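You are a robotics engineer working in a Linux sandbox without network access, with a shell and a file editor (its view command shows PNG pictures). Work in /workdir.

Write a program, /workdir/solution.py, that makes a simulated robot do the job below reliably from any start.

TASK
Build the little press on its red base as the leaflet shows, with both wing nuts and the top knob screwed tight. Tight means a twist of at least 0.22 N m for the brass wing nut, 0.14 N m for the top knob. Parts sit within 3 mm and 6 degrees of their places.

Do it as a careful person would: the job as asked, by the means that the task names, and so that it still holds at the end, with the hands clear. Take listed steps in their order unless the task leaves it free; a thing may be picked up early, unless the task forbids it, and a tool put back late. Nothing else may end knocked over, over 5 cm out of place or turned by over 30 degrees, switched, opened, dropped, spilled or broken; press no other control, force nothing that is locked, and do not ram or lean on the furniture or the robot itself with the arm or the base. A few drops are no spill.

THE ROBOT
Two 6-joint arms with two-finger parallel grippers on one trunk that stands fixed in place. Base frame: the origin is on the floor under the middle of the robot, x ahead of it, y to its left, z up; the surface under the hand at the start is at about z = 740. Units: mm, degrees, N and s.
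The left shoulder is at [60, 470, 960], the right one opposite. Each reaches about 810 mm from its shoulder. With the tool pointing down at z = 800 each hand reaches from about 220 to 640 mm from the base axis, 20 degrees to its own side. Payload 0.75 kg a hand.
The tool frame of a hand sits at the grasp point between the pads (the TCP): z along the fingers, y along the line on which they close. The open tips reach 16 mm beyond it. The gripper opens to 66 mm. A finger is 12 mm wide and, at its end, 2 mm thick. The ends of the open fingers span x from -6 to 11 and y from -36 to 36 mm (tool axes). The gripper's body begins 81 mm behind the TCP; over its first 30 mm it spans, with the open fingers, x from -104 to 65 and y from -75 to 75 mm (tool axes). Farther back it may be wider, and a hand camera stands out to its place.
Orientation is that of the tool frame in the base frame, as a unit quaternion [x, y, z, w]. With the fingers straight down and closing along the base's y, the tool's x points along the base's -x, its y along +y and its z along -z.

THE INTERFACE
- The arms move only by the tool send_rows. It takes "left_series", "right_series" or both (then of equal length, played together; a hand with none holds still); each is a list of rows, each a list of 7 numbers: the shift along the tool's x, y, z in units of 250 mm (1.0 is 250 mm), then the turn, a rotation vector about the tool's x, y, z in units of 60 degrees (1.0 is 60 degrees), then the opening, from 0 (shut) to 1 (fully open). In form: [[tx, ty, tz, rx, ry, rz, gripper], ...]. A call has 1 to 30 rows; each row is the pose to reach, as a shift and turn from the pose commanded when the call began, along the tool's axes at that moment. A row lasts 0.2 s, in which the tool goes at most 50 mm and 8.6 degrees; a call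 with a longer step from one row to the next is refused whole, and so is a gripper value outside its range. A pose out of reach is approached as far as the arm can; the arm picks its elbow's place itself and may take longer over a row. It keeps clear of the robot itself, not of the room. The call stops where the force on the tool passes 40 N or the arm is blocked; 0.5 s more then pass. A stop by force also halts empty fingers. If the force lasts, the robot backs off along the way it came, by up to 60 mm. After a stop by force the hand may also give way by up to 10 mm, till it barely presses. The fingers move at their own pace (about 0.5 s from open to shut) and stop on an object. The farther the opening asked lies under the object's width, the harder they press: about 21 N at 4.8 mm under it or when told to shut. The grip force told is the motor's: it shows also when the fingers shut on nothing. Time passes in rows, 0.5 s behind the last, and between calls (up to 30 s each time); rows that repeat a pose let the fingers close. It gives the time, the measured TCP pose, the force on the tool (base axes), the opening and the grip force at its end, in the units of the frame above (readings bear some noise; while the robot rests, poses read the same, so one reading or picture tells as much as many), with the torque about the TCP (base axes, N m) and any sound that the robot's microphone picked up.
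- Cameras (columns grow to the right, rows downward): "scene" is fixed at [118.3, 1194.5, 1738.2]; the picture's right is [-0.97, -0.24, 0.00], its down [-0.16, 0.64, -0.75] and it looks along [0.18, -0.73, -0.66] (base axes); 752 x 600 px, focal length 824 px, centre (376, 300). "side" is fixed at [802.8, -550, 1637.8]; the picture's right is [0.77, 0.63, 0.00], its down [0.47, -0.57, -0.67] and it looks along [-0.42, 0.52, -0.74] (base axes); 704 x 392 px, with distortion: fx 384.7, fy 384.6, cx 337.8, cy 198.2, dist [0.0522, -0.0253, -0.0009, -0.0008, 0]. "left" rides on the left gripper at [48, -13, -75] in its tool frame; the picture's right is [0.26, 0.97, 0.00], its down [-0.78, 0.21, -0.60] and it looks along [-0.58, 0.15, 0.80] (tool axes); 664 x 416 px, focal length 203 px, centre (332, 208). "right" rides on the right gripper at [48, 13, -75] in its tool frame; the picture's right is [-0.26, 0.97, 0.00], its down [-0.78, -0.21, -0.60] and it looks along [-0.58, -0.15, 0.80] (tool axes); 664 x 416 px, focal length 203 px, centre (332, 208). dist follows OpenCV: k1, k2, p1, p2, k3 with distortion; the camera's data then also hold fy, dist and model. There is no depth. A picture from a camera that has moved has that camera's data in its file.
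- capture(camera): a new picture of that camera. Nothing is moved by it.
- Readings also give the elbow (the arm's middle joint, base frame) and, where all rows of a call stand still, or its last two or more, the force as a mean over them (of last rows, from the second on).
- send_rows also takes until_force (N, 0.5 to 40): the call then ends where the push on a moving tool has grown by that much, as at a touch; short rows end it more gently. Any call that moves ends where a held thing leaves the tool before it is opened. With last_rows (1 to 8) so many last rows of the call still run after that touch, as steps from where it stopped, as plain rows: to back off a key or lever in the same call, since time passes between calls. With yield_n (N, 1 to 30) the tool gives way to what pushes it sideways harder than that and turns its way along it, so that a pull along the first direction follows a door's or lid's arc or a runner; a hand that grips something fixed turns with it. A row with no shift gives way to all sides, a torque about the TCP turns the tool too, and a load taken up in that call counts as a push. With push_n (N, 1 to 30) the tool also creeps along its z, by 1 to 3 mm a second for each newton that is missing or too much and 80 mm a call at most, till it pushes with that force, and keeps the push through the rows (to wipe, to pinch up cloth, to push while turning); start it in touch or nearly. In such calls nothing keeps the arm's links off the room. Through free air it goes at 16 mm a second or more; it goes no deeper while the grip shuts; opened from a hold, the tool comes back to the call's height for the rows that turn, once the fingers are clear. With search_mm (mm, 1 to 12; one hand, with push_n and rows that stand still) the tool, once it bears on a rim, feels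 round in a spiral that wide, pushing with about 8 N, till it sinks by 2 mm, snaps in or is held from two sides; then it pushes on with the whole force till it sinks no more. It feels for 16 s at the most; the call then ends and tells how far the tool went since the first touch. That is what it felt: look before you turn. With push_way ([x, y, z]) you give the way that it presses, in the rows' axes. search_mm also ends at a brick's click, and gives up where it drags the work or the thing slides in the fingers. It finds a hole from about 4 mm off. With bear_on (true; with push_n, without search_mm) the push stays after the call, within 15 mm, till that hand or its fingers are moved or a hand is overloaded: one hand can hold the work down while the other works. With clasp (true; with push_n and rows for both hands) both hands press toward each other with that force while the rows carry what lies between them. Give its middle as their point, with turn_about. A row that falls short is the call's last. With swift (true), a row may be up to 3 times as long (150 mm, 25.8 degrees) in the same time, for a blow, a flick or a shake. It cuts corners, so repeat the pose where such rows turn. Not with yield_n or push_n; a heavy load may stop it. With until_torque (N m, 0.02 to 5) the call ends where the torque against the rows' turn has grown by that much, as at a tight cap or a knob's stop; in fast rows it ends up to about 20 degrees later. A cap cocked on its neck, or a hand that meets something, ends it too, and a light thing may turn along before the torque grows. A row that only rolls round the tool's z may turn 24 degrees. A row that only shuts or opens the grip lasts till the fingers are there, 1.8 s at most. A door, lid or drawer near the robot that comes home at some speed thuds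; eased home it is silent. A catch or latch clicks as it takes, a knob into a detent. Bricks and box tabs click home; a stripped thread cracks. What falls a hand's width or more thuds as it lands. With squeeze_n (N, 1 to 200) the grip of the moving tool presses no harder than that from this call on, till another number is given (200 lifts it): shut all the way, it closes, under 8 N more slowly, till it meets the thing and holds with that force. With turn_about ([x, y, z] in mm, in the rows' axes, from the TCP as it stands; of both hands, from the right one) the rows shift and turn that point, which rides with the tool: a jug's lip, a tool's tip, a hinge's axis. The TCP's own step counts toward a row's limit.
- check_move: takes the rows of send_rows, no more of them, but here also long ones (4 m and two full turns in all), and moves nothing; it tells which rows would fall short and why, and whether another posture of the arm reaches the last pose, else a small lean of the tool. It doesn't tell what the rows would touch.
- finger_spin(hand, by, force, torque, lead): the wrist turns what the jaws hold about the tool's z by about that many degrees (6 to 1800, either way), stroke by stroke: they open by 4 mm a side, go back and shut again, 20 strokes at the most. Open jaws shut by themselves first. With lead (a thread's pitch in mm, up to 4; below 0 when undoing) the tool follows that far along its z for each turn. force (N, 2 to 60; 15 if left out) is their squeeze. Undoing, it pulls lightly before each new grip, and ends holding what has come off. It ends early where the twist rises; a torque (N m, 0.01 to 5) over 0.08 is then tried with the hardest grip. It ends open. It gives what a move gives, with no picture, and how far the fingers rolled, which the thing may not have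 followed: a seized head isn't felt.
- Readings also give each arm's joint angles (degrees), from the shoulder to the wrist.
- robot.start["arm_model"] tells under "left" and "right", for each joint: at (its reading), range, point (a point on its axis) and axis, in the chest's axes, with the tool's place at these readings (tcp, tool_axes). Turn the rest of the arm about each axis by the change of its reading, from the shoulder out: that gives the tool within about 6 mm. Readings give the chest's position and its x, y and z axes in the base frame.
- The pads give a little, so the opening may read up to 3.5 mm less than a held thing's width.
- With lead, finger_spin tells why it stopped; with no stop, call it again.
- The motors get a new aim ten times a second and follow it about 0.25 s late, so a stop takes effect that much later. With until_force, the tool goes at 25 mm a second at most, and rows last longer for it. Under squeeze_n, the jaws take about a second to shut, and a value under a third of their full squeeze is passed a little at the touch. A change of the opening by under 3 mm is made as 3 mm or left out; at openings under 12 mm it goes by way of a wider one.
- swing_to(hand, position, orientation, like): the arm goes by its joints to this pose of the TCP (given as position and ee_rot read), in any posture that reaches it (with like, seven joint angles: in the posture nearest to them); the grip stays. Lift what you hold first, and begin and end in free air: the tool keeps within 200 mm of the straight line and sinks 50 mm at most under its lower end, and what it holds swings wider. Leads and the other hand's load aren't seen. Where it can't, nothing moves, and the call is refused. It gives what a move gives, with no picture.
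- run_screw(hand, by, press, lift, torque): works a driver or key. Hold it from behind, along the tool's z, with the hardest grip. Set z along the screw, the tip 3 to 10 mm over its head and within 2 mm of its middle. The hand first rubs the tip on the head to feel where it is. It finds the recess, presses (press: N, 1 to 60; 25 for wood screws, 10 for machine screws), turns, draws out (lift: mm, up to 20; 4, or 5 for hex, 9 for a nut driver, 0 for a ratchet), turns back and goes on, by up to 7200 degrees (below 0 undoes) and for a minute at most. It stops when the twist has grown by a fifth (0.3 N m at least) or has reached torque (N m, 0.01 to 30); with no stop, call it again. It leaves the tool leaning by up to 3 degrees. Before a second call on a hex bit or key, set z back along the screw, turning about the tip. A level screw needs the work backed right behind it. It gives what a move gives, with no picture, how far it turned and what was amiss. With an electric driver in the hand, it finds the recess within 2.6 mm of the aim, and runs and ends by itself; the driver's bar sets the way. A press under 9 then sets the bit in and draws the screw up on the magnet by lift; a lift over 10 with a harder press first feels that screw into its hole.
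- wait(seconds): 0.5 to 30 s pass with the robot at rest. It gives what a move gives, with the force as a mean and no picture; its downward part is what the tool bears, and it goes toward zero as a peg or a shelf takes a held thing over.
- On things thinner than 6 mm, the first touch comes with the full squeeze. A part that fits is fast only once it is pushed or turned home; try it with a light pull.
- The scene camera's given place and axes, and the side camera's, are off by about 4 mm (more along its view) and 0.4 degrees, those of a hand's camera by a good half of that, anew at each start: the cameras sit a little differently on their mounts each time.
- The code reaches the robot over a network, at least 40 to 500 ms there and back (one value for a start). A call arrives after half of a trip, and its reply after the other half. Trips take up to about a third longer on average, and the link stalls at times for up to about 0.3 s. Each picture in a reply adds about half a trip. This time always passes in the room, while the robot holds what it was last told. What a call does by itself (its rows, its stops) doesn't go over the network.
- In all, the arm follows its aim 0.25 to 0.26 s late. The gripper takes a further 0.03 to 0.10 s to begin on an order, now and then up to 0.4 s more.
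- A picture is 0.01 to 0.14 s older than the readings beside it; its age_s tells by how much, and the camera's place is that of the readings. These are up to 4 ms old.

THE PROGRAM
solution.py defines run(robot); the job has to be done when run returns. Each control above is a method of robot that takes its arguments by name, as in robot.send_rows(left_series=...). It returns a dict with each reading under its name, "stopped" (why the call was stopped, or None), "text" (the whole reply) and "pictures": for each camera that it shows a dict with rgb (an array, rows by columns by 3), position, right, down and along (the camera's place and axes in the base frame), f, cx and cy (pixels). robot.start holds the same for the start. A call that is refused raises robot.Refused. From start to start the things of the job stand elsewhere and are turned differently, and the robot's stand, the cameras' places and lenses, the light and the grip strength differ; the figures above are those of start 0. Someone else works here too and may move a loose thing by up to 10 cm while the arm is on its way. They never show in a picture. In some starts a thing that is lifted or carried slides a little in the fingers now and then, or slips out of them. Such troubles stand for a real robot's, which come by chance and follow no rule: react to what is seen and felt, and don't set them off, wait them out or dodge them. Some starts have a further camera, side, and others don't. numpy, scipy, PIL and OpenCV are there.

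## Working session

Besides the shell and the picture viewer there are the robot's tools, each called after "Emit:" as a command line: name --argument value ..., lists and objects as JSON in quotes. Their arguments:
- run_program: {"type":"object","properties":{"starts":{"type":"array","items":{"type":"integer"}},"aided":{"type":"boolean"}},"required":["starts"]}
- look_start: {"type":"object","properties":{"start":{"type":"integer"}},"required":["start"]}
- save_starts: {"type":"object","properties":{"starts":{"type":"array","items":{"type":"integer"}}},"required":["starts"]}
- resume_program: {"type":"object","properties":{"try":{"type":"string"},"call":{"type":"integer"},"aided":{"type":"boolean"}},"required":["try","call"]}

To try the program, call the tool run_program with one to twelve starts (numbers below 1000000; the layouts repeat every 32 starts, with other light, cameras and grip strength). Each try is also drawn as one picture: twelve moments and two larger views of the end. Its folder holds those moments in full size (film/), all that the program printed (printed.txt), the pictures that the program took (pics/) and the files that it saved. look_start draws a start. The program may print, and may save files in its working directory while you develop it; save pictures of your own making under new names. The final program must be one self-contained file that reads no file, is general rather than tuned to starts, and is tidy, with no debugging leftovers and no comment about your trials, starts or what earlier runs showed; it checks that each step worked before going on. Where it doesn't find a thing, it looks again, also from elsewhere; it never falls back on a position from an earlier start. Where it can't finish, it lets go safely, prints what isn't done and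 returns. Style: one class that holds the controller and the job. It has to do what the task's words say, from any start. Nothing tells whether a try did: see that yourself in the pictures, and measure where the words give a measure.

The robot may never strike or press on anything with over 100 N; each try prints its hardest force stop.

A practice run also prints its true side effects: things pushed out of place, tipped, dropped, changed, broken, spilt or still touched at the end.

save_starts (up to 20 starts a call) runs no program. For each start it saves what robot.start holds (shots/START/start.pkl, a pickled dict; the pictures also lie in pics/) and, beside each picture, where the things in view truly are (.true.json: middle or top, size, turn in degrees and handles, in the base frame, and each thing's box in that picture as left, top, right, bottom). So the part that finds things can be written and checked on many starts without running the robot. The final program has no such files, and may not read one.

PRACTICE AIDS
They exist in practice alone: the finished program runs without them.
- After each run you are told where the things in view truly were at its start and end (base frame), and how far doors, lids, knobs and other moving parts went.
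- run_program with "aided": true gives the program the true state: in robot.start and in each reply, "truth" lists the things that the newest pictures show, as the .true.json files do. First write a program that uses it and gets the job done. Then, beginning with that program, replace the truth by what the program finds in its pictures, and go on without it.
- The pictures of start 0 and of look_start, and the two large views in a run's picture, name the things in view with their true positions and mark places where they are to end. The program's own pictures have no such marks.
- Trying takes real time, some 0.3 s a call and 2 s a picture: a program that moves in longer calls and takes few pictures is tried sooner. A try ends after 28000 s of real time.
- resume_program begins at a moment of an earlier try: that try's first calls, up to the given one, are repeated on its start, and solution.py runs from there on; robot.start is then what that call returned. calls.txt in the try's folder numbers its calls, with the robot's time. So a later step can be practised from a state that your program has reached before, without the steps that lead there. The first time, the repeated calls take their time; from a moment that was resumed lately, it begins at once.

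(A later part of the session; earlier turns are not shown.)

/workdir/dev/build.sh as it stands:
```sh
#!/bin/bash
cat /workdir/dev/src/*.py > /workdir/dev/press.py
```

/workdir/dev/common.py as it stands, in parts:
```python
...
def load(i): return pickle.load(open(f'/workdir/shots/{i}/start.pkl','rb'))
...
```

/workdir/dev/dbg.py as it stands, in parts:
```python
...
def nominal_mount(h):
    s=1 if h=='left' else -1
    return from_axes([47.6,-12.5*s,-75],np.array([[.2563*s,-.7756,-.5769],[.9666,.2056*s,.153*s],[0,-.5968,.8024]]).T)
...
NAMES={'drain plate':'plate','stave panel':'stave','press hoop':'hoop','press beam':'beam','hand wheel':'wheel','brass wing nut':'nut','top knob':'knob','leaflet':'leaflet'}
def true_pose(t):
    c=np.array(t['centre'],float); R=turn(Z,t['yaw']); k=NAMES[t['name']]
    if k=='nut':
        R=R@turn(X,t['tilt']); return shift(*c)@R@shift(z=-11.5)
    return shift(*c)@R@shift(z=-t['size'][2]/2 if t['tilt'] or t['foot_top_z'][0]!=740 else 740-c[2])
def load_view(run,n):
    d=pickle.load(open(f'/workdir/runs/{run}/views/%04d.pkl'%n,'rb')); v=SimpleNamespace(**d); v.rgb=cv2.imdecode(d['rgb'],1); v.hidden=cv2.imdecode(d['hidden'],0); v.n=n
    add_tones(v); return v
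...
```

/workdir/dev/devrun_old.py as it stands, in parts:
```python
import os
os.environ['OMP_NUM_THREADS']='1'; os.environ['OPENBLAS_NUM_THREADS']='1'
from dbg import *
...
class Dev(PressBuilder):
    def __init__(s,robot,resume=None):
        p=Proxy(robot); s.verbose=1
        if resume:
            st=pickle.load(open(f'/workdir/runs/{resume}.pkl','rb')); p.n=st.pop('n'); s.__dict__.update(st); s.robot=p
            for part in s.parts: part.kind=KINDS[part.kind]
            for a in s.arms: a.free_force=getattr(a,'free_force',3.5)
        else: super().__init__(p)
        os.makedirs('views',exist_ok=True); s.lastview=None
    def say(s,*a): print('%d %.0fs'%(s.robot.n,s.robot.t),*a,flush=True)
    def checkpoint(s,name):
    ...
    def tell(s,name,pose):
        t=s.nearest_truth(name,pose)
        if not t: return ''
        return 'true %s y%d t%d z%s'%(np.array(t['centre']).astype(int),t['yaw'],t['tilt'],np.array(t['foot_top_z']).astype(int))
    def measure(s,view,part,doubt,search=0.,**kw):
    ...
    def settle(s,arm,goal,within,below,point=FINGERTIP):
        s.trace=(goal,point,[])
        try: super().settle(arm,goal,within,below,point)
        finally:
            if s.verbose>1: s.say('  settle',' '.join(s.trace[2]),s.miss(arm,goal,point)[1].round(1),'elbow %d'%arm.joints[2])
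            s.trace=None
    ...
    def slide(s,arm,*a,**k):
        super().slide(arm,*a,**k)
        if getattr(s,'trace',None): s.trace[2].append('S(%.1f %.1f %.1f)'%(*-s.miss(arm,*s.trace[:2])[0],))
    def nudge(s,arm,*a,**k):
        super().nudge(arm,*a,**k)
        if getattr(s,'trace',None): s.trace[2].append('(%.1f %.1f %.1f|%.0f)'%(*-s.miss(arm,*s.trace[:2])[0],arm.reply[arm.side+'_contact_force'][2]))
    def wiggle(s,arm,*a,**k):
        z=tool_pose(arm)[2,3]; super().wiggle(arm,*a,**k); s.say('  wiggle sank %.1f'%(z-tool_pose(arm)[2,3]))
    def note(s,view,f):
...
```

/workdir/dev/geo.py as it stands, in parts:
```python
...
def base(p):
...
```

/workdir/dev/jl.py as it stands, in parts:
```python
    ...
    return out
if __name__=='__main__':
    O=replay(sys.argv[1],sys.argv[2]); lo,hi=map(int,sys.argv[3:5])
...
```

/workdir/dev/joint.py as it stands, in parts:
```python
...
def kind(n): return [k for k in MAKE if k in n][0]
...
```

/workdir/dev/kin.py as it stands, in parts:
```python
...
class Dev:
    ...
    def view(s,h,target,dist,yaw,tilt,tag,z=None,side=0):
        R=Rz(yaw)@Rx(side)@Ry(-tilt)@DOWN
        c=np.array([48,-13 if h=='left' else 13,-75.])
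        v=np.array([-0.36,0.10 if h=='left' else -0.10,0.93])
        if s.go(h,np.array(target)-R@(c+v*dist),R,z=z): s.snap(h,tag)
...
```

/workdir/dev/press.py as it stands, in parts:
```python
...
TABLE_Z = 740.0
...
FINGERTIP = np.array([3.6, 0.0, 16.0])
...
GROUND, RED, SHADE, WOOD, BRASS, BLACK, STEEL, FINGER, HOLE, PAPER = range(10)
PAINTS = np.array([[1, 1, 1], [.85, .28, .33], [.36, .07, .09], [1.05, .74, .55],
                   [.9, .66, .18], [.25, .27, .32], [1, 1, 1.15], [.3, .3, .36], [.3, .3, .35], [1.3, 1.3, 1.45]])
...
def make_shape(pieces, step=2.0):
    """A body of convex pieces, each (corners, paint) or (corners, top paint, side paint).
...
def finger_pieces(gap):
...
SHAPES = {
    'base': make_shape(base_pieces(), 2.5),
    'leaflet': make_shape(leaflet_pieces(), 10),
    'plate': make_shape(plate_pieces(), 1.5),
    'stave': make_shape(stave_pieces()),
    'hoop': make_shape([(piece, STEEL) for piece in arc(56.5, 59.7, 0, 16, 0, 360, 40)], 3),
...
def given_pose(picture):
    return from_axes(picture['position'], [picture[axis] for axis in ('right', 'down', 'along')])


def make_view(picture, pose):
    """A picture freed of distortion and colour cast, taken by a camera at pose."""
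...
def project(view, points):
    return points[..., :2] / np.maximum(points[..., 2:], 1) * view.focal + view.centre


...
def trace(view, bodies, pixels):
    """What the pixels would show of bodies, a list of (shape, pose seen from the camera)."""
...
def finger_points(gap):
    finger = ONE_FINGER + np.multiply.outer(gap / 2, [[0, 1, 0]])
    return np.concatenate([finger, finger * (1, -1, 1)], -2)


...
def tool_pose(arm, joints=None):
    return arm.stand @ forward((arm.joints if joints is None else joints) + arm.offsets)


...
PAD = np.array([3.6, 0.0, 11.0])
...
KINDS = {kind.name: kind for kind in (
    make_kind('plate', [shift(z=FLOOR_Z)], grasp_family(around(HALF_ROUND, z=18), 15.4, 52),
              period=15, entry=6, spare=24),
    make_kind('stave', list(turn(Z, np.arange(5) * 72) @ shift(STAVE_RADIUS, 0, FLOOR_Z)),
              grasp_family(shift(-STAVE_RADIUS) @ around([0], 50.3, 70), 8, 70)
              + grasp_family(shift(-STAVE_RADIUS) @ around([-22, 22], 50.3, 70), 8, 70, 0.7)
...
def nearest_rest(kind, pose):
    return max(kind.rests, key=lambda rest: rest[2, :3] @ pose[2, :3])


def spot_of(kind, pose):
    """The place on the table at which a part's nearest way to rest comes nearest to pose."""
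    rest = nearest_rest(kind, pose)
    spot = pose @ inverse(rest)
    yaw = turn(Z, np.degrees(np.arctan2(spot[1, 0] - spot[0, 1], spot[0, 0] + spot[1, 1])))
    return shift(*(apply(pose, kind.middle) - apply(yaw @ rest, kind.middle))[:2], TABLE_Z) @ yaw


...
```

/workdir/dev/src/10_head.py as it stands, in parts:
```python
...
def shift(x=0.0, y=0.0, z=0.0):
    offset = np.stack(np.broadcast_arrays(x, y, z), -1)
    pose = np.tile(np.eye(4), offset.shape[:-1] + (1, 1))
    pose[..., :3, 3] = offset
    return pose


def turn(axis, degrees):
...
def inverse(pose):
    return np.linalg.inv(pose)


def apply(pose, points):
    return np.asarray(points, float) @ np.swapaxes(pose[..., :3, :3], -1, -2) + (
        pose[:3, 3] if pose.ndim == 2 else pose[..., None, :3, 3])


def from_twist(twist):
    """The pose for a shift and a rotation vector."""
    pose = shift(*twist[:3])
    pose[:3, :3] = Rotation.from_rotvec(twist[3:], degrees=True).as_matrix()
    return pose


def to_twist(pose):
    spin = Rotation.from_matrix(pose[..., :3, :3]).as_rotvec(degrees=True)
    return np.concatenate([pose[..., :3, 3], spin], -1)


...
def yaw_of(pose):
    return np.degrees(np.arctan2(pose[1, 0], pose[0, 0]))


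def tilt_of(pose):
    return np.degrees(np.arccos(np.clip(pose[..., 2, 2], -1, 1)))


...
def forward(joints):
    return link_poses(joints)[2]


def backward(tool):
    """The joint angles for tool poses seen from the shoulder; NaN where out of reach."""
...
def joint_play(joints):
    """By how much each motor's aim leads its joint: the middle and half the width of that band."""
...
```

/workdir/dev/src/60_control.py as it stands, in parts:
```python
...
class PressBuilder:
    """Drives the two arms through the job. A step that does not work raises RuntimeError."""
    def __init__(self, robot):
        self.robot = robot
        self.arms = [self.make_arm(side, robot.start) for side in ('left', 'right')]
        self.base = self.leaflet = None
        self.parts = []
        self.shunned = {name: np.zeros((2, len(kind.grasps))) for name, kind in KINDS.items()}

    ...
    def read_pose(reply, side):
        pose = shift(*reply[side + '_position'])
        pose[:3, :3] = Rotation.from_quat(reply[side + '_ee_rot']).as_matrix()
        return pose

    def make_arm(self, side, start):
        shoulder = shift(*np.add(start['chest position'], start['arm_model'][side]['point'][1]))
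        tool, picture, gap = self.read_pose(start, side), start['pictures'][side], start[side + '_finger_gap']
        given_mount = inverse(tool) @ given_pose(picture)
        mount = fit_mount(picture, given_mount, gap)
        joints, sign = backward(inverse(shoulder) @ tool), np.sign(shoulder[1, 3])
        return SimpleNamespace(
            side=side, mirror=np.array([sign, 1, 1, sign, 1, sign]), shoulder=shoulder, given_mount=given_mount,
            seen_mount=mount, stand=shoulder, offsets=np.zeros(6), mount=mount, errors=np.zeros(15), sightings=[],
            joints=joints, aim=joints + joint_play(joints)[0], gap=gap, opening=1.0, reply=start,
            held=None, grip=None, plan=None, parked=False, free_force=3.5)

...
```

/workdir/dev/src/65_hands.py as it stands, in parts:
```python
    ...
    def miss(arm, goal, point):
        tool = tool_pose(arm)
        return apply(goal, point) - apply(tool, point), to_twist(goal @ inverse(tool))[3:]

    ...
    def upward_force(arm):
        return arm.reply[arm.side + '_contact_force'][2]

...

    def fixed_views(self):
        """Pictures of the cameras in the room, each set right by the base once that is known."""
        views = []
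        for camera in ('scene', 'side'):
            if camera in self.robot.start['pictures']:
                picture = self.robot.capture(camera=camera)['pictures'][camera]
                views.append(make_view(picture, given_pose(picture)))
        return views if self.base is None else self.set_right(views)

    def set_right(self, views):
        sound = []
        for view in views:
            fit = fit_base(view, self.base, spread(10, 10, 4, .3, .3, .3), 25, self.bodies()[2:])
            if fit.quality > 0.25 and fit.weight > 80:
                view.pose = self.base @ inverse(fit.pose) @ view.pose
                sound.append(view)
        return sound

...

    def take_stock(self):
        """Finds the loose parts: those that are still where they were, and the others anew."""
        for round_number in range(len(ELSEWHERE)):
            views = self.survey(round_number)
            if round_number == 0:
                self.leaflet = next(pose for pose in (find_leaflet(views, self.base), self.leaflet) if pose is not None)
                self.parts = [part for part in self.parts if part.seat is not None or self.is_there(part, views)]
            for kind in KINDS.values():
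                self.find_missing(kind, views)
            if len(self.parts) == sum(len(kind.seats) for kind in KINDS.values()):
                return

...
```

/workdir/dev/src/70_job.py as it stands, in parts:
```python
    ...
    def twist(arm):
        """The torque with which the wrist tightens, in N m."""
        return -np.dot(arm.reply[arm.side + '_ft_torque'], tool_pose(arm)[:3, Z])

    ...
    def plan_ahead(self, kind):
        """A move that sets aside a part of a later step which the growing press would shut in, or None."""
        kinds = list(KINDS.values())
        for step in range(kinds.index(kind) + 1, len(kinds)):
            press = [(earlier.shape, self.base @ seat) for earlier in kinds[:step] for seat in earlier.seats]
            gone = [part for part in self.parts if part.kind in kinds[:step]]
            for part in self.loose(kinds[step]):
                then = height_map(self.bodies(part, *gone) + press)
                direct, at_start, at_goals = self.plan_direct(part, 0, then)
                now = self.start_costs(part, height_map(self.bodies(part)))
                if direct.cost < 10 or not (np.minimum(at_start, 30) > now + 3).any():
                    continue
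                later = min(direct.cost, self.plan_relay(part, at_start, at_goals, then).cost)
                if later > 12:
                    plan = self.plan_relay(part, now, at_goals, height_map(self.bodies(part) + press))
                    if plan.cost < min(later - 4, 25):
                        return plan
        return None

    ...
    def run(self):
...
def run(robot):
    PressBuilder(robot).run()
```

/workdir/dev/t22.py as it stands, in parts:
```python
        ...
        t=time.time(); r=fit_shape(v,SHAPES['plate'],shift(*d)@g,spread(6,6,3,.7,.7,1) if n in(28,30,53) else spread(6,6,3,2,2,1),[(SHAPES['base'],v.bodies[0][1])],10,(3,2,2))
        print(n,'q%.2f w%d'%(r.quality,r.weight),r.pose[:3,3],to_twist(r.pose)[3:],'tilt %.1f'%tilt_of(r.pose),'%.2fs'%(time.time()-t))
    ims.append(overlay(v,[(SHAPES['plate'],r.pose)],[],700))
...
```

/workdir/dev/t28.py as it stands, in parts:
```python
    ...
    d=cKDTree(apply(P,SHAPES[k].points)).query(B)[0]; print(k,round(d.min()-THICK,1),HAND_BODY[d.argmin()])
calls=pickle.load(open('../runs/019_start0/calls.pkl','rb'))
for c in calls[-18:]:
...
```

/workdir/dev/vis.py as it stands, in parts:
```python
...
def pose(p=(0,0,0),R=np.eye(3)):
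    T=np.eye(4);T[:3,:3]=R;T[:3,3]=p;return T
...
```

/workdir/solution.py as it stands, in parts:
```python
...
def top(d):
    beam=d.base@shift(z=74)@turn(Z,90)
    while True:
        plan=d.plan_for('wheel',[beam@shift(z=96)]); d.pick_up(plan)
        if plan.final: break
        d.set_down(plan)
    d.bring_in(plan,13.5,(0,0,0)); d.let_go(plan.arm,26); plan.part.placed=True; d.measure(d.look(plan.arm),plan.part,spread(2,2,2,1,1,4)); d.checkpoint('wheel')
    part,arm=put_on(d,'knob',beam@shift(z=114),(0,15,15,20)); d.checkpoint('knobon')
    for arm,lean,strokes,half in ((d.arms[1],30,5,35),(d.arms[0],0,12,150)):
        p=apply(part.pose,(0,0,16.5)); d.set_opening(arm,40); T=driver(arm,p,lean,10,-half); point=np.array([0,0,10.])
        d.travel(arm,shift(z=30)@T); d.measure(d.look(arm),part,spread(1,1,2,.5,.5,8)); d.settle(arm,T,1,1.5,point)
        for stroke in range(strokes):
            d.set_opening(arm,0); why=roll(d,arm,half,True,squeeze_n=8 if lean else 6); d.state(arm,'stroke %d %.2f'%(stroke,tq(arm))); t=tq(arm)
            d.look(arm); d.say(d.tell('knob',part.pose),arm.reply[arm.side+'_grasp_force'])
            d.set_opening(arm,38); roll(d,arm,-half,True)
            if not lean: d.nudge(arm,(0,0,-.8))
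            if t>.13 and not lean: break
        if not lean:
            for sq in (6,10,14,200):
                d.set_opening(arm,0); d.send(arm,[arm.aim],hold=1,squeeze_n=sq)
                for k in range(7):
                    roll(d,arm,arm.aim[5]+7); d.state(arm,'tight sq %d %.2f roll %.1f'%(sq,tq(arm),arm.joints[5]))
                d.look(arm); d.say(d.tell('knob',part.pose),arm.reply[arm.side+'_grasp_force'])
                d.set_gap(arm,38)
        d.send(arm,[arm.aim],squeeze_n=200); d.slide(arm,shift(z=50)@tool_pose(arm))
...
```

```bash
cd /workdir/dev; cat > devrun.py <<'E'
import os
os.environ['OMP_NUM_THREADS']='1'; os.environ['OPENBLAS_NUM_THREADS']='1'
from dbg import *
import copy, traceback, sys, resource
cv2.setNumThreads(1)
class Proxy:
    def __init__(s,robot): s.r=robot; s.n=0; s.start=robot.start; s.Refused=robot.Refused; s.truth=robot.start.get('truth'); s.last=robot.start; s.t=0; s.calls=[]; s.log=print
    def __getattr__(s,name):
        f=getattr(s.r,name)
        def call(**kw):
            r=f(**kw); s.n+=1
            if r.get('truth'): s.truth=r['truth']
            if 'time_s' in r: s.t=r['time_s']
            if name!='capture': s.last=r
            s.calls.append((s.n,name,kw,{k:v for k,v in r.items() if k not in('pictures','text') and (k!='truth' or not s.calls or v!=s.seen)})); s.seen=r.get('truth')
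            if r.get('stopped'): s.log('STOPPED',r['stopped'][:110])
            odd=[l for l in r.get('text','').split('\n') if l and not l.startswith(('time_s','left','right','chest','stopped','truth'))]
            if odd and name!='capture': s.log('TEXT',str(odd)[:200])
            return r
        return call
def short(T): return '[%.1f %.1f %.1f y%.0f t%.0f]'%(*T[:3,3],yaw_of(T),tilt_of(T))
def traced(name,show=lambda s,*a,**k:''):
    def method(s,*a,**k):
        s.say('>',name,show(s,*a,**k)); s.depth+=1
        try: r=getattr(PressBuilder,name)(s,*a,**k)
        except RuntimeError as e: s.say('!!',name,e); raise
        finally: s.depth-=1
        if isinstance(r,(bool,float,np.floating)): s.say('<',name,r if isinstance(r,bool) else round(float(r),2))
        return r
    return method
class Dev(PressBuilder):
    truth_hints=False; skip=(); limit=1e9
    def __init__(s,robot,resume=None,**options):
        p=Proxy(robot); s.robot=p; s.depth=0; s.trace=None; p.log=s.say; os.makedirs('views',exist_ok=True); os.makedirs('ck',exist_ok=True)
        if resume:
            st=pickle.load(open(f'/workdir/runs/{resume}.pkl','rb')); p.n=st.pop('n'); s.__dict__.update(st); s.depth=0
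            for part in s.parts: part.kind=KINDS[part.kind]
            for a in s.arms: a.plan=None
        else: super().__init__(p)
        s.resumed=bool(resume); s.__dict__.update(options)
    def say(s,*a): print('%d %.0fs'%(s.robot.n,s.robot.t),' '*s.depth,*a,flush=True)
    def checkpoint(s):
        if any(a.held for a in s.arms): return
        kinds=[p.kind for p in s.parts]; plans=[a.plan for a in s.arms]; replies=[a.reply for a in s.arms]
        for p in s.parts: p.kind=p.kind.name
        for a in s.arms: a.plan=None; a.reply={k:v for k,v in a.reply.items() if k not in('pictures','truth')}
        st={k:v for k,v in s.__dict__.items() if k not in('robot','trace')}; st['n']=s.robot.n
        pickle.dump(st,open(f'ck/{s.robot.n}.pkl','wb'))
        for p,k in zip(s.parts,kinds): p.kind=k
        for a,p,r in zip(s.arms,plans,replies): a.plan=p; a.reply=r
    def keep(s,view):
        arm=view.arm
        if not hasattr(view,'png'): view.png=cv2.imencode('.png',view.rgb)[1],cv2.imencode('.png',view.hidden)[1]
        d=dict(rgb=view.png[0],hidden=view.png[1],focal=view.focal,centre=view.centre,size=view.size,pose=view.pose,white=view.white,fits=view.fits,
               bodies=[('base',s.base)]*(s.base is not None)+[(p.kind.name,p.pose) for p in s.parts],truth=view.truth,leaflet=s.leaflet,side=None)
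        if arm: d.update(side=arm.side,gap=arm.gap,mount=arm.mount,joints=arm.joints,tool=tool_pose(arm),held=arm.held and arm.held.kind.name,grip=arm.grip)
        pickle.dump(d,open('views/%04d.pkl'%view.n,'wb'))
    def look(s,arm):
        v=super().look(arm); v.n=s.robot.n; v.arm=arm; v.fits=[]; v.truth=s.robot.truth; s.keep(v); return v
    def fixed_view(s,camera):
        v=super().fixed_view(camera); v.n=s.robot.n; v.arm=None; v.fits=[]; v.truth=s.robot.truth; s.keep(v); return v
    def set_right(s,views):
        out=super().set_right(views)
        for v in out: s.keep(v)
        if len(out)<len(views): s.say('fixed views dropped',len(views)-len(out))
        return out
    def survey(s,k):
        views=super().survey(k); s.say('SURVEY',k,[v.n for v in views]); return views
    def tell(s,name,pose):
        c=[t for t in s.robot.truth or [] if NAMES.get(t['name'])==name]
        if not c: return ''
        t=min(c,key=lambda t:np.linalg.norm(true_pose(t)[:3,3]-pose[:3,3]))
        return 'true %s y%d t%d z%s'%(np.array(t['centre']).astype(int),t['yaw'],t['tilt'],np.array(t['foot_top_z']).astype(int))
    def hints(s,kind,views):
        if not s.truth_hints: return super().hints(kind,views)
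        T={}
        for v in views:
            for t in v.truth or []:
                if NAMES.get(t['name'])==kind.name and all(np.hypot(*np.subtract(k,t['centre'][:2]))>5 for k in T): T[tuple(t['centre'][:2])]=t
        return [np.array(k)+np.random.uniform(-3,3,2) for k in T]
    def take_stock(s):
        t0=time.process_time(); before=list(s.parts); traced('take_stock')(s)
        s.say('stock cpu %.0f'%(time.process_time()-t0),len(s.parts),'parts; leaflet',short(s.leaflet))
        for p in s.parts:
            if all(p is not o for o in before): s.say('   new',p.kind.name,short(p.pose),s.tell(p.kind.name,p.pose))
    def measure(s,view,part,*a):
        before=part.pose; f=super().measure(view,part,*a)
        view.fits.append((part.kind.name,before,f.pose,f.quality)); s.keep(view)
        s.say('fit',part.kind.name,'q%.2f w%d'%(f.quality,f.weight),short(f.pose),'moved',to_twist(inverse(before)@f.pose).round(1),s.tell(part.kind.name,f.pose))
        return f
    def measure_lying(s,arm,part,reach):
        super().measure_lying(arm,part,reach); s.say('lies',short(part.pose))
    def measure_held(s,arm,*a):
        super().measure_held(arm,*a); s.say('in hand',to_twist(shift(*-PAD)@arm.grip@arm.plan.grasp@shift(*PAD)).round(1))
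    def sight_base(s,arm,view):
        before=view.pose; n=len(arm.sightings); f=super().sight_base(arm,view)
        view.fits.append(('base',s.base,f.pose,f.quality)); s.keep(view)
        s.say('base',arm.side,'q%.2f w%d'%(f.quality,f.weight),'pred',to_twist(inverse(s.base)@f.pose).round(1),len(arm.sightings)>n)
        return f
    def base_error(s,view,others):
        e=super().base_error(view,others); view.fits.append(('base',s.base,e@s.base,0)); s.keep(view); s.say('base error',to_twist(inverse(s.base)@e@s.base).round(1)); return e
    def sight_seat(s,*a):
        r=super().sight_seat(*a); s.say('seat off',r[0].round(1)); return r
    def settle(s,arm,goal,within,below,point=FINGERTIP):
        s.trace=(goal,point,[])
        try: super().settle(arm,goal,within,below,point)
        finally: t=s.trace; s.trace=None; s.say('settle',' '.join(t[2]),s.miss(arm,goal,point)[1].round(1),'elbow %d'%arm.joints[2])
    def lower(s,arm,goal,point,*a):
        s.trace=(goal,point,[])
        try: return super().lower(arm,goal,point,*a)
        finally: t=s.trace; s.trace=None; s.say('lower',' '.join(t[2]),s.miss(arm,goal,point)[1].round(1))
    def slide(s,arm,*a,**k):
        super().slide(arm,*a,**k)
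        if s.trace: s.trace[2].append('S(%.1f %.1f %.1f)'%(*-s.miss(arm,*s.trace[:2])[0],))
    def nudge(s,arm,*a,**k):
        super().nudge(arm,*a,**k)
        if s.trace: s.trace[2].append('(%.1f %.1f %.1f|%.0f)'%(*-s.miss(arm,*s.trace[:2])[0],arm.reply[arm.side+'_contact_force'][2]))
    def wiggle(s,arm,*a,**k):
        z=tool_pose(arm)[2,3]; super().wiggle(arm,*a,**k); s.say('wiggle sank %.1f'%(z-tool_pose(arm)[2,3]))
    def set_gap(s,arm,gap,**kw):
        super().set_gap(arm,gap,**kw); s.say('gap',round(gap,1),'->',arm.gap,'force',arm.reply[arm.side+'_grasp_force'])
    def turn_wrist(s,arm,posture,roll,*a,**k):
        r=super().turn_wrist(arm,posture,roll,*a,**k)
        s.say('roll %.1f -> %.1f twist %.2f gap %.1f'%(roll,arm.joints[5],s.twist(arm),arm.gap),'F',arm.reply[arm.side+'_contact_force'],'z %.1f'%tool_pose(arm)[2,3],s.tell(s.screwing.kind.name,s.screwing.pose)); return r
    def driver_pose(s,part,*a):
        s.screwing=part; r=super().driver_pose(part,*a); s.say('driver',r[1].side,'lean',r[0]); return r
    def undone(s): return [k for k in super().undone() if k.name not in s.skip]
    def get_bearings(s):
        if s.resumed: return
        super().get_bearings(); s.say('BASE',s.base[:2,3].round(1))
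        for a in s.arms: s.say(a.side,'errors',a.errors.round(1))
    def advance(s,kind):
        if s.robot.t>s.limit: raise TimeoutError
        s.checkpoint(); s.t0=time.process_time(); s.say('ADVANCE',kind.name); super().advance(kind)
    pick_up=traced('pick_up',lambda s,p:'%s %s cost %.1f seat %s lean %d %d w%.0f %s -> %s cpu %.0f'%(p.part.kind.name,p.arm.side,p.cost,p.seat,180-tilt_of(p.part.pose@p.grasp),180-tilt_of(p.target@p.grasp),p.width,short(p.part.pose),short(p.target),time.process_time()-s.t0))
    for _n in 'relay fit_in catch_thread screw_down tighten withdraw'.split(): locals()[_n]=traced(_n)
    def finish(s):
        pickle.dump(s.robot.calls,open('calls.pkl','wb')); s.say('cpu %.0f s, %d MB'%(time.process_time(),resource.getrusage(0).ru_maxrss/1024))
def guarded(d,f=lambda d:d.run()):
    try: f(d)
    except Exception: traceback.print_exc(file=sys.stdout)
    d.finish()
def start_number(): return int(os.getcwd().split('start')[-1])
E
python3 - <<'E'
import re
p='/workdir/dev/src/65_hands.py'; s=open(p).read()
old=s[s.index('    def fixed_views(self):'):s.index('    def set_right(self')]
new='''    def fixed_view(self, camera):
        picture = self.robot.capture(camera=camera)['pictures'][camera]
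        return make_view(picture, given_pose(picture))

    def fixed_views(self):
        """Pictures of the cameras in the room, each set right by the base once that is known."""
        views = [self.fixed_view(camera) for camera in self.cameras]
        return views if self.base is None else self.set_right(views)

'''
s=s.replace(old,new); open(p,'w').write(s)
p='/workdir/dev/src/60_control.py'; s=open(p).read()
s=s.replace("        self.base = self.leaflet = None\n","        self.cameras = [camera for camera in ('scene', 'side') if camera in robot.start['pictures']]\n        self.base = self.leaflet = None\n"); open(p,'w').write(s)
p='/workdir/dev/src/70_job.py'; s=open(p).read()
s=s.replace("""        for step in range(kinds.index(kind) + 1, len(kinds)):""","""        for step in range(list(KINDS).index(kind.name) + 1, len(kinds)):""")
s=s.replace("gone = [part for part in self.parts if part.kind in kinds[:step]]","gone = [part for part in self.parts if part.kind.name in list(KINDS)[:step]]")
open(p,'w').write(s)
E
cat > mock.py <<'E'
"""Kinematic stand-in for the robot: only for shaking out coding errors."""
from devrun import *
RN={v:k for k,v in NAMES.items()}
class Mock:
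    class Refused(Exception): pass
    def __init__(s,i):
        st=load(i); s.t=0; s.st=st
        s.base=shift(*pickle.load(open('/workdir/dev/bases.pkl','rb'))[i][:2,3],TABLE_Z); L=pickle.load(open('/workdir/dev/leaflets.pkl','rb'))
        s.leaflet=L[i] if i!=14 else s.base@shift(260)
        s.parts=[SimpleNamespace(kind=KINDS[NAMES[t['name']]],pose=true_pose(t),turned=0,seat=None) for t in truth(i) if NAMES.get(t['name']) in KINDS]
        for p in s.parts: p.pose=spot_of(p.kind,p.pose)@nearest_rest(p.kind,p.pose)
        s.arms={}
        for side in('left','right'):
            sh=shift(*np.add(st['chest position'],st['arm_model'][side]['point'][1])); j=backward(inverse(sh)@PressBuilder.read_pose(st,side))
            s.arms[side]=SimpleNamespace(sh=sh,j=j,cmd=sh@forward(j+joint_play(j)[0]),gap=66.,held=None,F=0.,T=0.,tool=sh@forward(j))
        s.start=dict(st); s.start.update(s.reply()); s.start['pictures']={c:s.picture(c) for c in st['pictures']}
    def truth(s):
        out=[]
        for p in s.parts:
            c=apply(p.pose,p.kind.shape.corners); out.append(dict(name=RN[p.kind.name],centre=apply(p.pose,p.kind.middle).round(),yaw=yaw_of(p.pose),tilt=tilt_of(p.pose),size=[0,0,2*p.kind.middle[2]],foot_top_z=[c[:,2].min(),c[:,2].max()]))
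        return out
    def reply(s,stopped=None):
        r=dict(stopped=stopped,text='',time_s=s.t,truth=[{k:(list(v) if isinstance(v,np.ndarray) else v) for k,v in t.items()} for t in s.truth()])
        for side,a in s.arms.items():
            r.update({side+'_position':list(a.tool[:3,3]),side+'_ee_rot':list(Rotation.from_matrix(a.tool[:3,:3]).as_quat()),side+'_finger_gap':a.gap,side+'_grasp_force':0,side+'_contact_force':[0,0,round(a.F,1)],side+'_ft_torque':list(-a.T*a.tool[:3,2])})
        return r
    def picture(s,c):
        p=dict(s.st['pictures'][c]); p.pop('dist',None); bodies=[(SHAPES['base'],s.base),(SHAPES['leaflet'],s.leaflet)]+[(q.kind.shape,q.pose) for q in s.parts]
        if c in s.arms:
            a=s.arms[c]; T=a.tool@nominal_mount(c); p.update(position=T[:3,3],right=T[:3,0],down=T[:3,1],along=T[:3,2]); bodies.append((make_shape(finger_pieces(a.gap),50),a.tool))
        B=inverse(given_pose(p)); H,W=p['rgb'].shape[:2]; v=SimpleNamespace(focal=p['f']*2,centre=np.array([p['cx'],p['cy']])*2-.5); im=np.ones((2*H,2*W,3),np.float32); zb=np.full((2*H,2*W),1e6,np.float32)
        for sh,T in bodies:
            T=B@T; eye=inverse(T)[:3,3]
            for k,piece in enumerate(sh.pieces):
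                P=apply(T,piece)
                if P[:,2].min()<5: continue
                u=project(v,P); lo=np.maximum(np.floor(u.min(0)),0).astype(int); hi=np.minimum(np.ceil(u.max(0)),(2*W-1,2*H-1)).astype(int)
                if (hi<lo).any(): continue
                m=np.zeros((hi-lo+1)[::-1],np.uint8); hull=cv2.convexHull((u-lo).round().astype(np.int32)); cv2.fillConvexPoly(m,hull,1); cv2.polylines(m,[hull],True,1,2); yy,xx=np.nonzero(m); yy=yy+lo[1]; xx=xx+lo[0]
                if not len(xx): continue
                rays=(np.c_[(np.c_[xx,yy]-v.centre)/v.focal,np.ones(len(xx))]@T[:3,:3]).astype(np.float32); f=np.flatnonzero(sh.owner==k); pl=sh.planes[f]; sl=pl[:,:3]@rays.T; sl[sl==0]=1e-9
                cr=-(pl[:,:3]@eye+pl[:,3]).astype(np.float32)[:,None]/sl; en=np.where(sl<0,cr,-np.inf); d=en.max(0); ok=(d<np.where(sl>0,cr,np.inf).min(0))&(d>0)&(d<zb[yy,xx]); face=f[en[:,ok].argmax(0)]
                n=sh.planes[face,:3]@(given_pose(p)@T)[:3,:3].T; zb[yy[ok],xx[ok]]=d[ok]; im[yy[ok],xx[ok]]=PAINTS[sh.paint[face]]*(.7+.3*n@np.array([.3,.4,.87]))[:,None]*np.where(sh.paint[face]==STEEL,1.25,1)[:,None]
        p['rgb']=np.clip(cv2.resize(im,(W,H),interpolation=cv2.INTER_AREA)*(150,148,132),0,255).astype(np.uint8); return p
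    def capture(s,camera): return dict(pictures={camera:s.picture(camera)},truth=s.reply()['truth'])
    def floor(s,p):
        for k,seat in enumerate(p.kind.seats):
            S=s.base@seat
            if np.hypot(*(S-p.pose)[:2,3])<4 and p.pose[2,3]>S[2,3]-15: return S[2,3]+(p.kind.drop-min(p.turned/360*p.kind.pitch,p.kind.drop) if p.kind.pitch else 0),k
        return TABLE_Z+p.pose[2,3]-apply(p.pose,p.kind.shape.corners)[:,2].min(),None
    def send_rows(s,left_series=None,right_series=None,until_torque=None,squeeze_n=None,**k):
        a=s.arms['left' if left_series else 'right']; rows=left_series or right_series; c0=a.cmd; s.t+=.7; assert 1<=len(rows)<=30; T0=a.T
        for row in rows:
            cmd=c0@from_twist(np.array(row[:6])*np.repeat([250,60],3)); d=to_twist(inverse(a.cmd)@cmd); a.cmd=cmd; s.t+=.2
            if np.linalg.norm(d[:3])>50 or np.linalg.norm(d[3:])>(24 if np.abs(d[:5]).max()<.01 else 8.6): raise s.Refused('step %s'%d)
            aim=backward(inverse(a.sh)@cmd); assert np.isfinite(aim).all(); m,h=joint_play(a.j); r0=a.j[5]; a.j=np.clip(a.j,aim-m-h,aim-m+h); T=a.sh@forward(a.j); a.F=3.; up=TABLE_Z-apply(T,finger_points(np.array(a.gap)))[:,2].min()
            want=row[6]*66
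            if a.held:
                p=a.held; p.pose=T@a.grip; z,k=s.floor(p); up=max(up,z-p.pose[2,3])
                if p.seat is not None: up=z-p.pose[2,3]; a.F=3+np.clip(up,-9,0)*2.5
            if up>0 or (a.held and a.held.seat is not None): T=shift(z=up)@T; a.j=backward(inverse(a.sh)@T); a.F+=2.5*max(up,0)
            a.tool=T; a.T=0
            if a.held:
                p.pose=T@a.grip
                if k is not None and p.kind.pitch and up>-.5 and a.j[5]>r0+2: p.seat=k
                if want>a.gap:
                    a.held=None
                    p.pose=(shift(*(s.base@p.kind.seats[k])[:2,3],z)@turn(Z,yaw_of(p.pose))) if k is not None else spot_of(p.kind,p.pose)@nearest_rest(p.kind,p.pose)
            for p in s.parts:
                if p.seat is not None and np.linalg.norm(apply(p.pose,p.kind.middle)-T[:3,3])<30 and a.gap<30 and a.j[5]>r0:
                    p.turned+=a.j[5]-r0; full=p.kind.drop/p.kind.pitch*360; a.T=.05+max(p.turned-full,0)*.01
                    if not a.held: p.pose=shift(*p.pose[:2,3],s.floor(p)[0])@turn(Z,yaw_of(p.pose)-a.j[5]+r0)
            if not a.held:
                if want<5 and a.gap>want+1:
                    for p in s.parts:
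                        q=apply(inverse(T)@p.pose,p.kind.shape.points); q=q[(abs(q[:,0]-3.6)<9)&(q[:,2]<17)&(q[:,2]>-15)&(abs(q[:,1])<a.gap/2)]
                        if len(q)>3:
                            want=min(p.kind.widths,key=lambda w:abs(w-np.ptp(q[:,1]))); a.held=p; a.grip=shift(y=-(q[:,1].min()+q[:,1].max())/2)@inverse(T)@p.pose; p.pose=T@a.grip; break
                a.gap=float(want)
            if until_torque and a.T>T0+until_torque: a.cmd=a.tool; return s.reply('torque')
        return s.reply()
if __name__=='__main__':
    i=int(sys.argv[1]); d=f'/workdir/runs/mock_start{i}'; os.system(f'rm -rf {d}'); os.makedirs(d); os.chdir(d)
    guarded(Dev(Mock(i),truth_hints='own' not in sys.argv,skip=sys.argv[2:]))
E
./build.sh; time timeout 500 python3 mock.py 0 > a.txt 2>&1; head -c 6000 a.txt; tail -20 a.txt | cut -c1-250
```

```text
6 11s  base left q0.95 w385 pred [ 0.1 -0.2 -0.1 -0.  -0.   0. ] True
8 17s  base left q0.96 w391 pred [-0.1 -0.  -0.1  0.   0.  -0. ] True
10 20s  base left q0.96 w395 pred [-0.  -0.   0.2 -0.1  0.1  0. ] True
13 28s  base left q0.95 w399 pred [-0.1  0.  -0.   0.  -0.  -0. ] True
15 33s  base left q0.92 w399 pred [-0.   0.1  0.1  0.   0.  -0. ] True
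18 42s  base right q0.96 w422 pred [ 0.1 -0.1  0.  -0.  -0.  -0. ] True
20 46s  base right q0.96 w368 pred [-0.   0.  -0.1  0.   0.   0. ] True
23 55s  base right q0.96 w373 pred [ 0. -0. -0. -0.  0. -0.] True
25 59s  base right q0.94 w451 pred [-0.   0.  -0.1  0.   0.   0. ] True
27 63s  base right q0.96 w373 pred [ 0.  -0.   0.1 -0.   0.   0. ] True
27 63s  > take_stock 
48 100s   SURVEY 0 [30, 32, 34, 36, 39, 41, 43, 45, 47, 48]
48 100s  stock cpu 21 12 parts; leaflet [667.1 101.7 742.4 y-6 t0]
48 100s     new plate [471.0 288.0 740.0 y1 t0] true [471 288 753] y-14 t0 z[740 767]
48 100s     new stave [257.9 379.1 740.1 y150 t0] true [260 378 780] y150 t0 z[740 820]
48 100s     new stave [270.0 28.0 740.0 y-128 t0] true [271  30 780] y-128 t0 z[740 820]
48 100s     new stave [285.0 104.8 740.0 y-111 t0] true [286 107 780] y-111 t0 z[740 820]
48 100s     new stave [296.0 545.0 739.9 y10 t0] true [294 545 780] y10 t0 z[740 820]
48 100s     new stave [517.0 142.0 740.1 y-66 t0] true [516 144 780] y-66 t0 z[740 820]
48 100s     new hoop [360.6 -325.8 739.8 y-2 t0] true [ 361 -326  748] y-128 t0 z[740 756]
48 100s     new beam [601.5 -274.1 739.8 y-86 t0] true [ 602 -274  796] y-86 t0 z[740 855]
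48 100s     new nut [368.4 -141.2 748.3 y135 t90] true [ 377 -133  749] y135 t90 z[740 757]
48 100s     new nut [557.5 -2.4 748.5 y-129 t90] true [549   5 749] y-129 t90 z[740 757]
48 100s     new wheel [475.3 -106.6 740.1 y-23 t0] true [ 476 -106  746] y157 t0 z[740 751]
48 100s     new knob [514.2 -244.4 739.9 y-0 t0] true [ 515 -244  751] y50 t0 z[740 762]
48 100s  BASE [402.9  59.1]
48 100s  left errors [-0.   0.  -0.  -0.  -0.  -0.  -0.   0.2  0.2 -0.  -0.  -0.   0.   0.  -0. ]
48 100s  right errors [-0.   0.  -0.  -0.  -0.  -0.1 -0.6  0.3 -0.2  0.   0.  -0.  -0.   0.  -0. ]
48 100s  ADVANCE plate
48 100s  > pick_up nut left cost 9.3 seat None lean 37 17 w42 [557.5 -2.4 748.5 y-129 t90] -> [310.0 266.5 744.9 y180 t35] cpu 10
50 106s   fit nut q0.94 w161 [558.0 -2.2 748.4 y-129 t90] moved [-0.5 -0.1 -0.3 -0.2 -0.4 -0.6] true [549   5 749] y-129 t90 z[740 757]
50 106s   lies [558.0 -2.2 748.4 y-129 t90]
52 107s   fit nut q0.95 w147 [557.9 -2.1 748.5 y-129 t90] moved [ 0.   0.1  0.1 -0.1  0.  -0.1] true [549   5 749] y-129 t90 z[740 757]
55 110s   settle S(-0.2 0.3 6.8) (-1.2 1.2 1.4|3) (-0.7 0.6 0.2|3) [-0.1 -0.2 -0. ] elbow 61
57 111s   lower (-0.2 0.2 -1.5|5) (-0.1 0.1 -1.5|11) [ 0.1  0.1 -0. ]
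59 114s   gap 0 -> 41.5 force 0
61 114s   fit nut q0.94 w117 [557.7 -1.9 765.9 y-129 t90] moved [-0.   0.   0.  -0.1  0.  -0. ] true [549   5 766] y-128 t89 z[757 774]
61 114s   in hand [-1.  -0.  -1.1 -0.1  0.1 -0. ]
61 114s  < pick_up True
61 114s  > relay 
63 121s   fit nut q0.94 w117 [309.9 266.6 769.9 y180 t35] moved [ 0.  0.  0. -0. -0.  0.] true [310 273 779] y179 t34 z[764 789]
63 121s   in hand [-1.   0.  -1.2 -0.1  0.1  0. ]
68 125s   lower (-0.0 0.0 3.5|3) (-0.0 0.0 1.0|3) (-0.0 0.1 0.0|7) (-0.1 0.1 0.0|13) [ 0.  0. -0.]
70 127s   gap 57.5 -> 57.5 force 0
72 128s   fit nut q0.91 w99 [309.8 272.9 740.1 y180 t0] moved [ 0.2 -2.9  0.1  0.1 -0.1 -0.1] true [310 273 751] y179 t0 z[740 762]
72 128s   lies [309.8 272.9 740.1 y180 t0]
72 128s  ADVANCE plate
72 128s  > pick_up plate left cost 0.0 seat 0 lean 0 0 w15 [471.0 288.0 740.0 y1 t0] -> [402.9 59.1 754.0 y-30 t0] cpu 6
74 131s   fit plate q0.97 w1069 [471.0 288.1 740.0 y0 t0] moved [ 0.   0.1  0.  -0.   0.2 -0.7] true [471 288 753] y-14 t0 z[740 767]
74 131s   lies [471.0 288.1 740.0 y0 t0]
76 132s   fit plate q0.97 w1023 [471.0 288.1 740.0 y0 t0] moved [-0.   0.  -0.   0.   0.  -0.4] true [471 288 753] y-14 t0 z[740 767]
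79 135s   settle S(-0.0 0.1 7.0) (-0.0 0.1 2.8|3) (-0.0 0.0 1.1|3) [0. 0. 0.] elbow 94
80 136s   gap 0 -> 15.4 force 0
82 137s   fit plate q0.96 w883 [469.5 288.8 757.1 y0 t0] moved [ 0.   0.   0.  -0.1 -0.1  0.1] true [470 289 770] y-15 t0 z[756 784]
82 137s   in hand [ 0.   0.   1.1  0.   0.  -0.1]
82 137s  < pick_up True
82 137s  > fit_in 
84 143s   fit plate q0.96 w884 [403.2 58.7 785.4 y-30 t0] moved [-0.  0.  0. -0.  0. -0.] true [403  59 798] y-45 t0 z[785 812]
84 143s   in hand [ 0.   0.   1.1  0.   0.  -0.1]
84 143s   base error [-0.   0.1 -0.   0.   0.   0. ]
86 144s   fit plate q0.96 w884 [403.0 58.9 771.2 y-30 t0] moved [-0.  0.  0. -0.  0.  0.] true [403  59 784] y-45 t0 z[771 798]
86 144s   in hand [ 0.   0.   1.1  0.   0.  -0.1]
86 144s   base error [-0.  0.  0.  0. -0.  0.]
87 145s   settle (-0.0 -0.1 2.1|3) [ 0. -0. -0.] elbow 65
94 151s   lower (-0.0 -0.0 11.6|3) (-0.1 -0.0 9.1|3) (-0.1 -0.0 6.6|3) (-0.1 -0.0 4.1|3) (-0.1 -0.0 1.6|3) (-0.1 -0.0 0.0|5) (-0.1 -0.0 0.0|12) [ 0. -0. -0.]
96 153s   gap 31.4 -> 31.4 force 0
98 154s   base error [-0.  0. -0.  0. -0.  0.]
98 154s   fit plate q0.98 w1067 [402.9 59.1 754.0 y-30 t0] moved [ 0.  -0.  -0.   0.   0.2 -0. ] true [403  59 767] y-45 t0 z[754 781]
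98 154s   seat off [ 0. -0. -0.]
98 154s  ADVANCE stave
98 154s  > pick_up stave left cost 1.3 seat 4 lean 0 0 w8 [270.0 28.0 740.0 y-128 t0] -> [418.4 11.6 754.0 y-72 t0] cpu 6
100 156s   fit stave q0.89 w166 [269.8 27.9 739.9 y-128 t0] moved [ 0.2 -0.1 -0.1  0.  -0.2 -0.3] true [271  30 780] y-128 t0 z[740 820]
100 156s   lies [269.8 27.9 739.9 y-128 t0]
102 157s   fit stave q0.90 w182 [269.9 28.0 740.0 y-128 t0] moved [-0.1  0.   0.1  0.   0.1  0. ] true [271  30 780] y-128 t0 z[740 820]
105 160s   settle S(0.0 0.0 7.0) (0.0 0.1 2.8|3) (0.0 0.0 1.1|3) [0. 0. 0.] elbow 76
106 161s   gap 0 -> 8.0 force 0
108 163s   fit stave q0.92 w174 [269.9 28.0 757.9 y-128 t0] moved [ 0.  -0.1 -0.  -0.1  0.   0.1] true [271  30 798] y-128 t0 z[757 838]
108 163s   in hand [ 0.  -0.       ~~~~~~~~~~^^^^^^^^^^^^^^^^^^^^^^^^^^^^^^^^^^^^^^^^^^^^^^^^^^^^^^^^^^^^^^^^^^^^^^^^^^
  File "/workdir/dev/devrun.py", line 113, in slide
    super().slide(arm,*a,**k)
    ~~~~~~~~~~~~~^^^^^^^^^^^^
  File "/workdir/dev/press.py", line 1083, in slide
    self.drive(arm, path[1:])
    ~~~~~~~~~~^^^^^^^^^^^^^^^
  File "/workdir/dev/press.py", line 1032, in drive
    if self.send(arm, aims, **options):
       ~~~~~~~~~^^^^^^^^^^^^^^^^^^^^^^
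  File "/workdir/dev/press.py", line 1005, in send
    arm.reply = self.robot.send_rows(**{arm.side + '_series': rows}, **options)
                ~~~~~~~~~~~~~~~~~~~~^^^^^^^^^^^^^^^^^^^^^^^^^^^^^^^^^^^^^^^^^^^
  File "/workdir/dev/devrun.py", line 11, in call
    r=f(**kw); s.n+=1
  File "/workdir/dev/mock.py", line 56, in send_rows
    aim=backward(inverse(a.sh)@cmd); assert np.isfinite(aim).all(); m,h=joint_play(a.j); r0=a.j[5]; a.j=np.clip(a.j,aim-m-h,aim-m+h); T=a.sh@forward(a.j); a.F=3.; up=TABLE_Z-apply(T,finger_points(np.array(a.gap)))[:,2].min()
                                            ~~~~~~~~~~~~~~~~~~~~^^
AssertionError
556 737s  cpu 239 s, 348 MB
real	4m1.376s
user	3m57.615s
sys	0m1.346s
```

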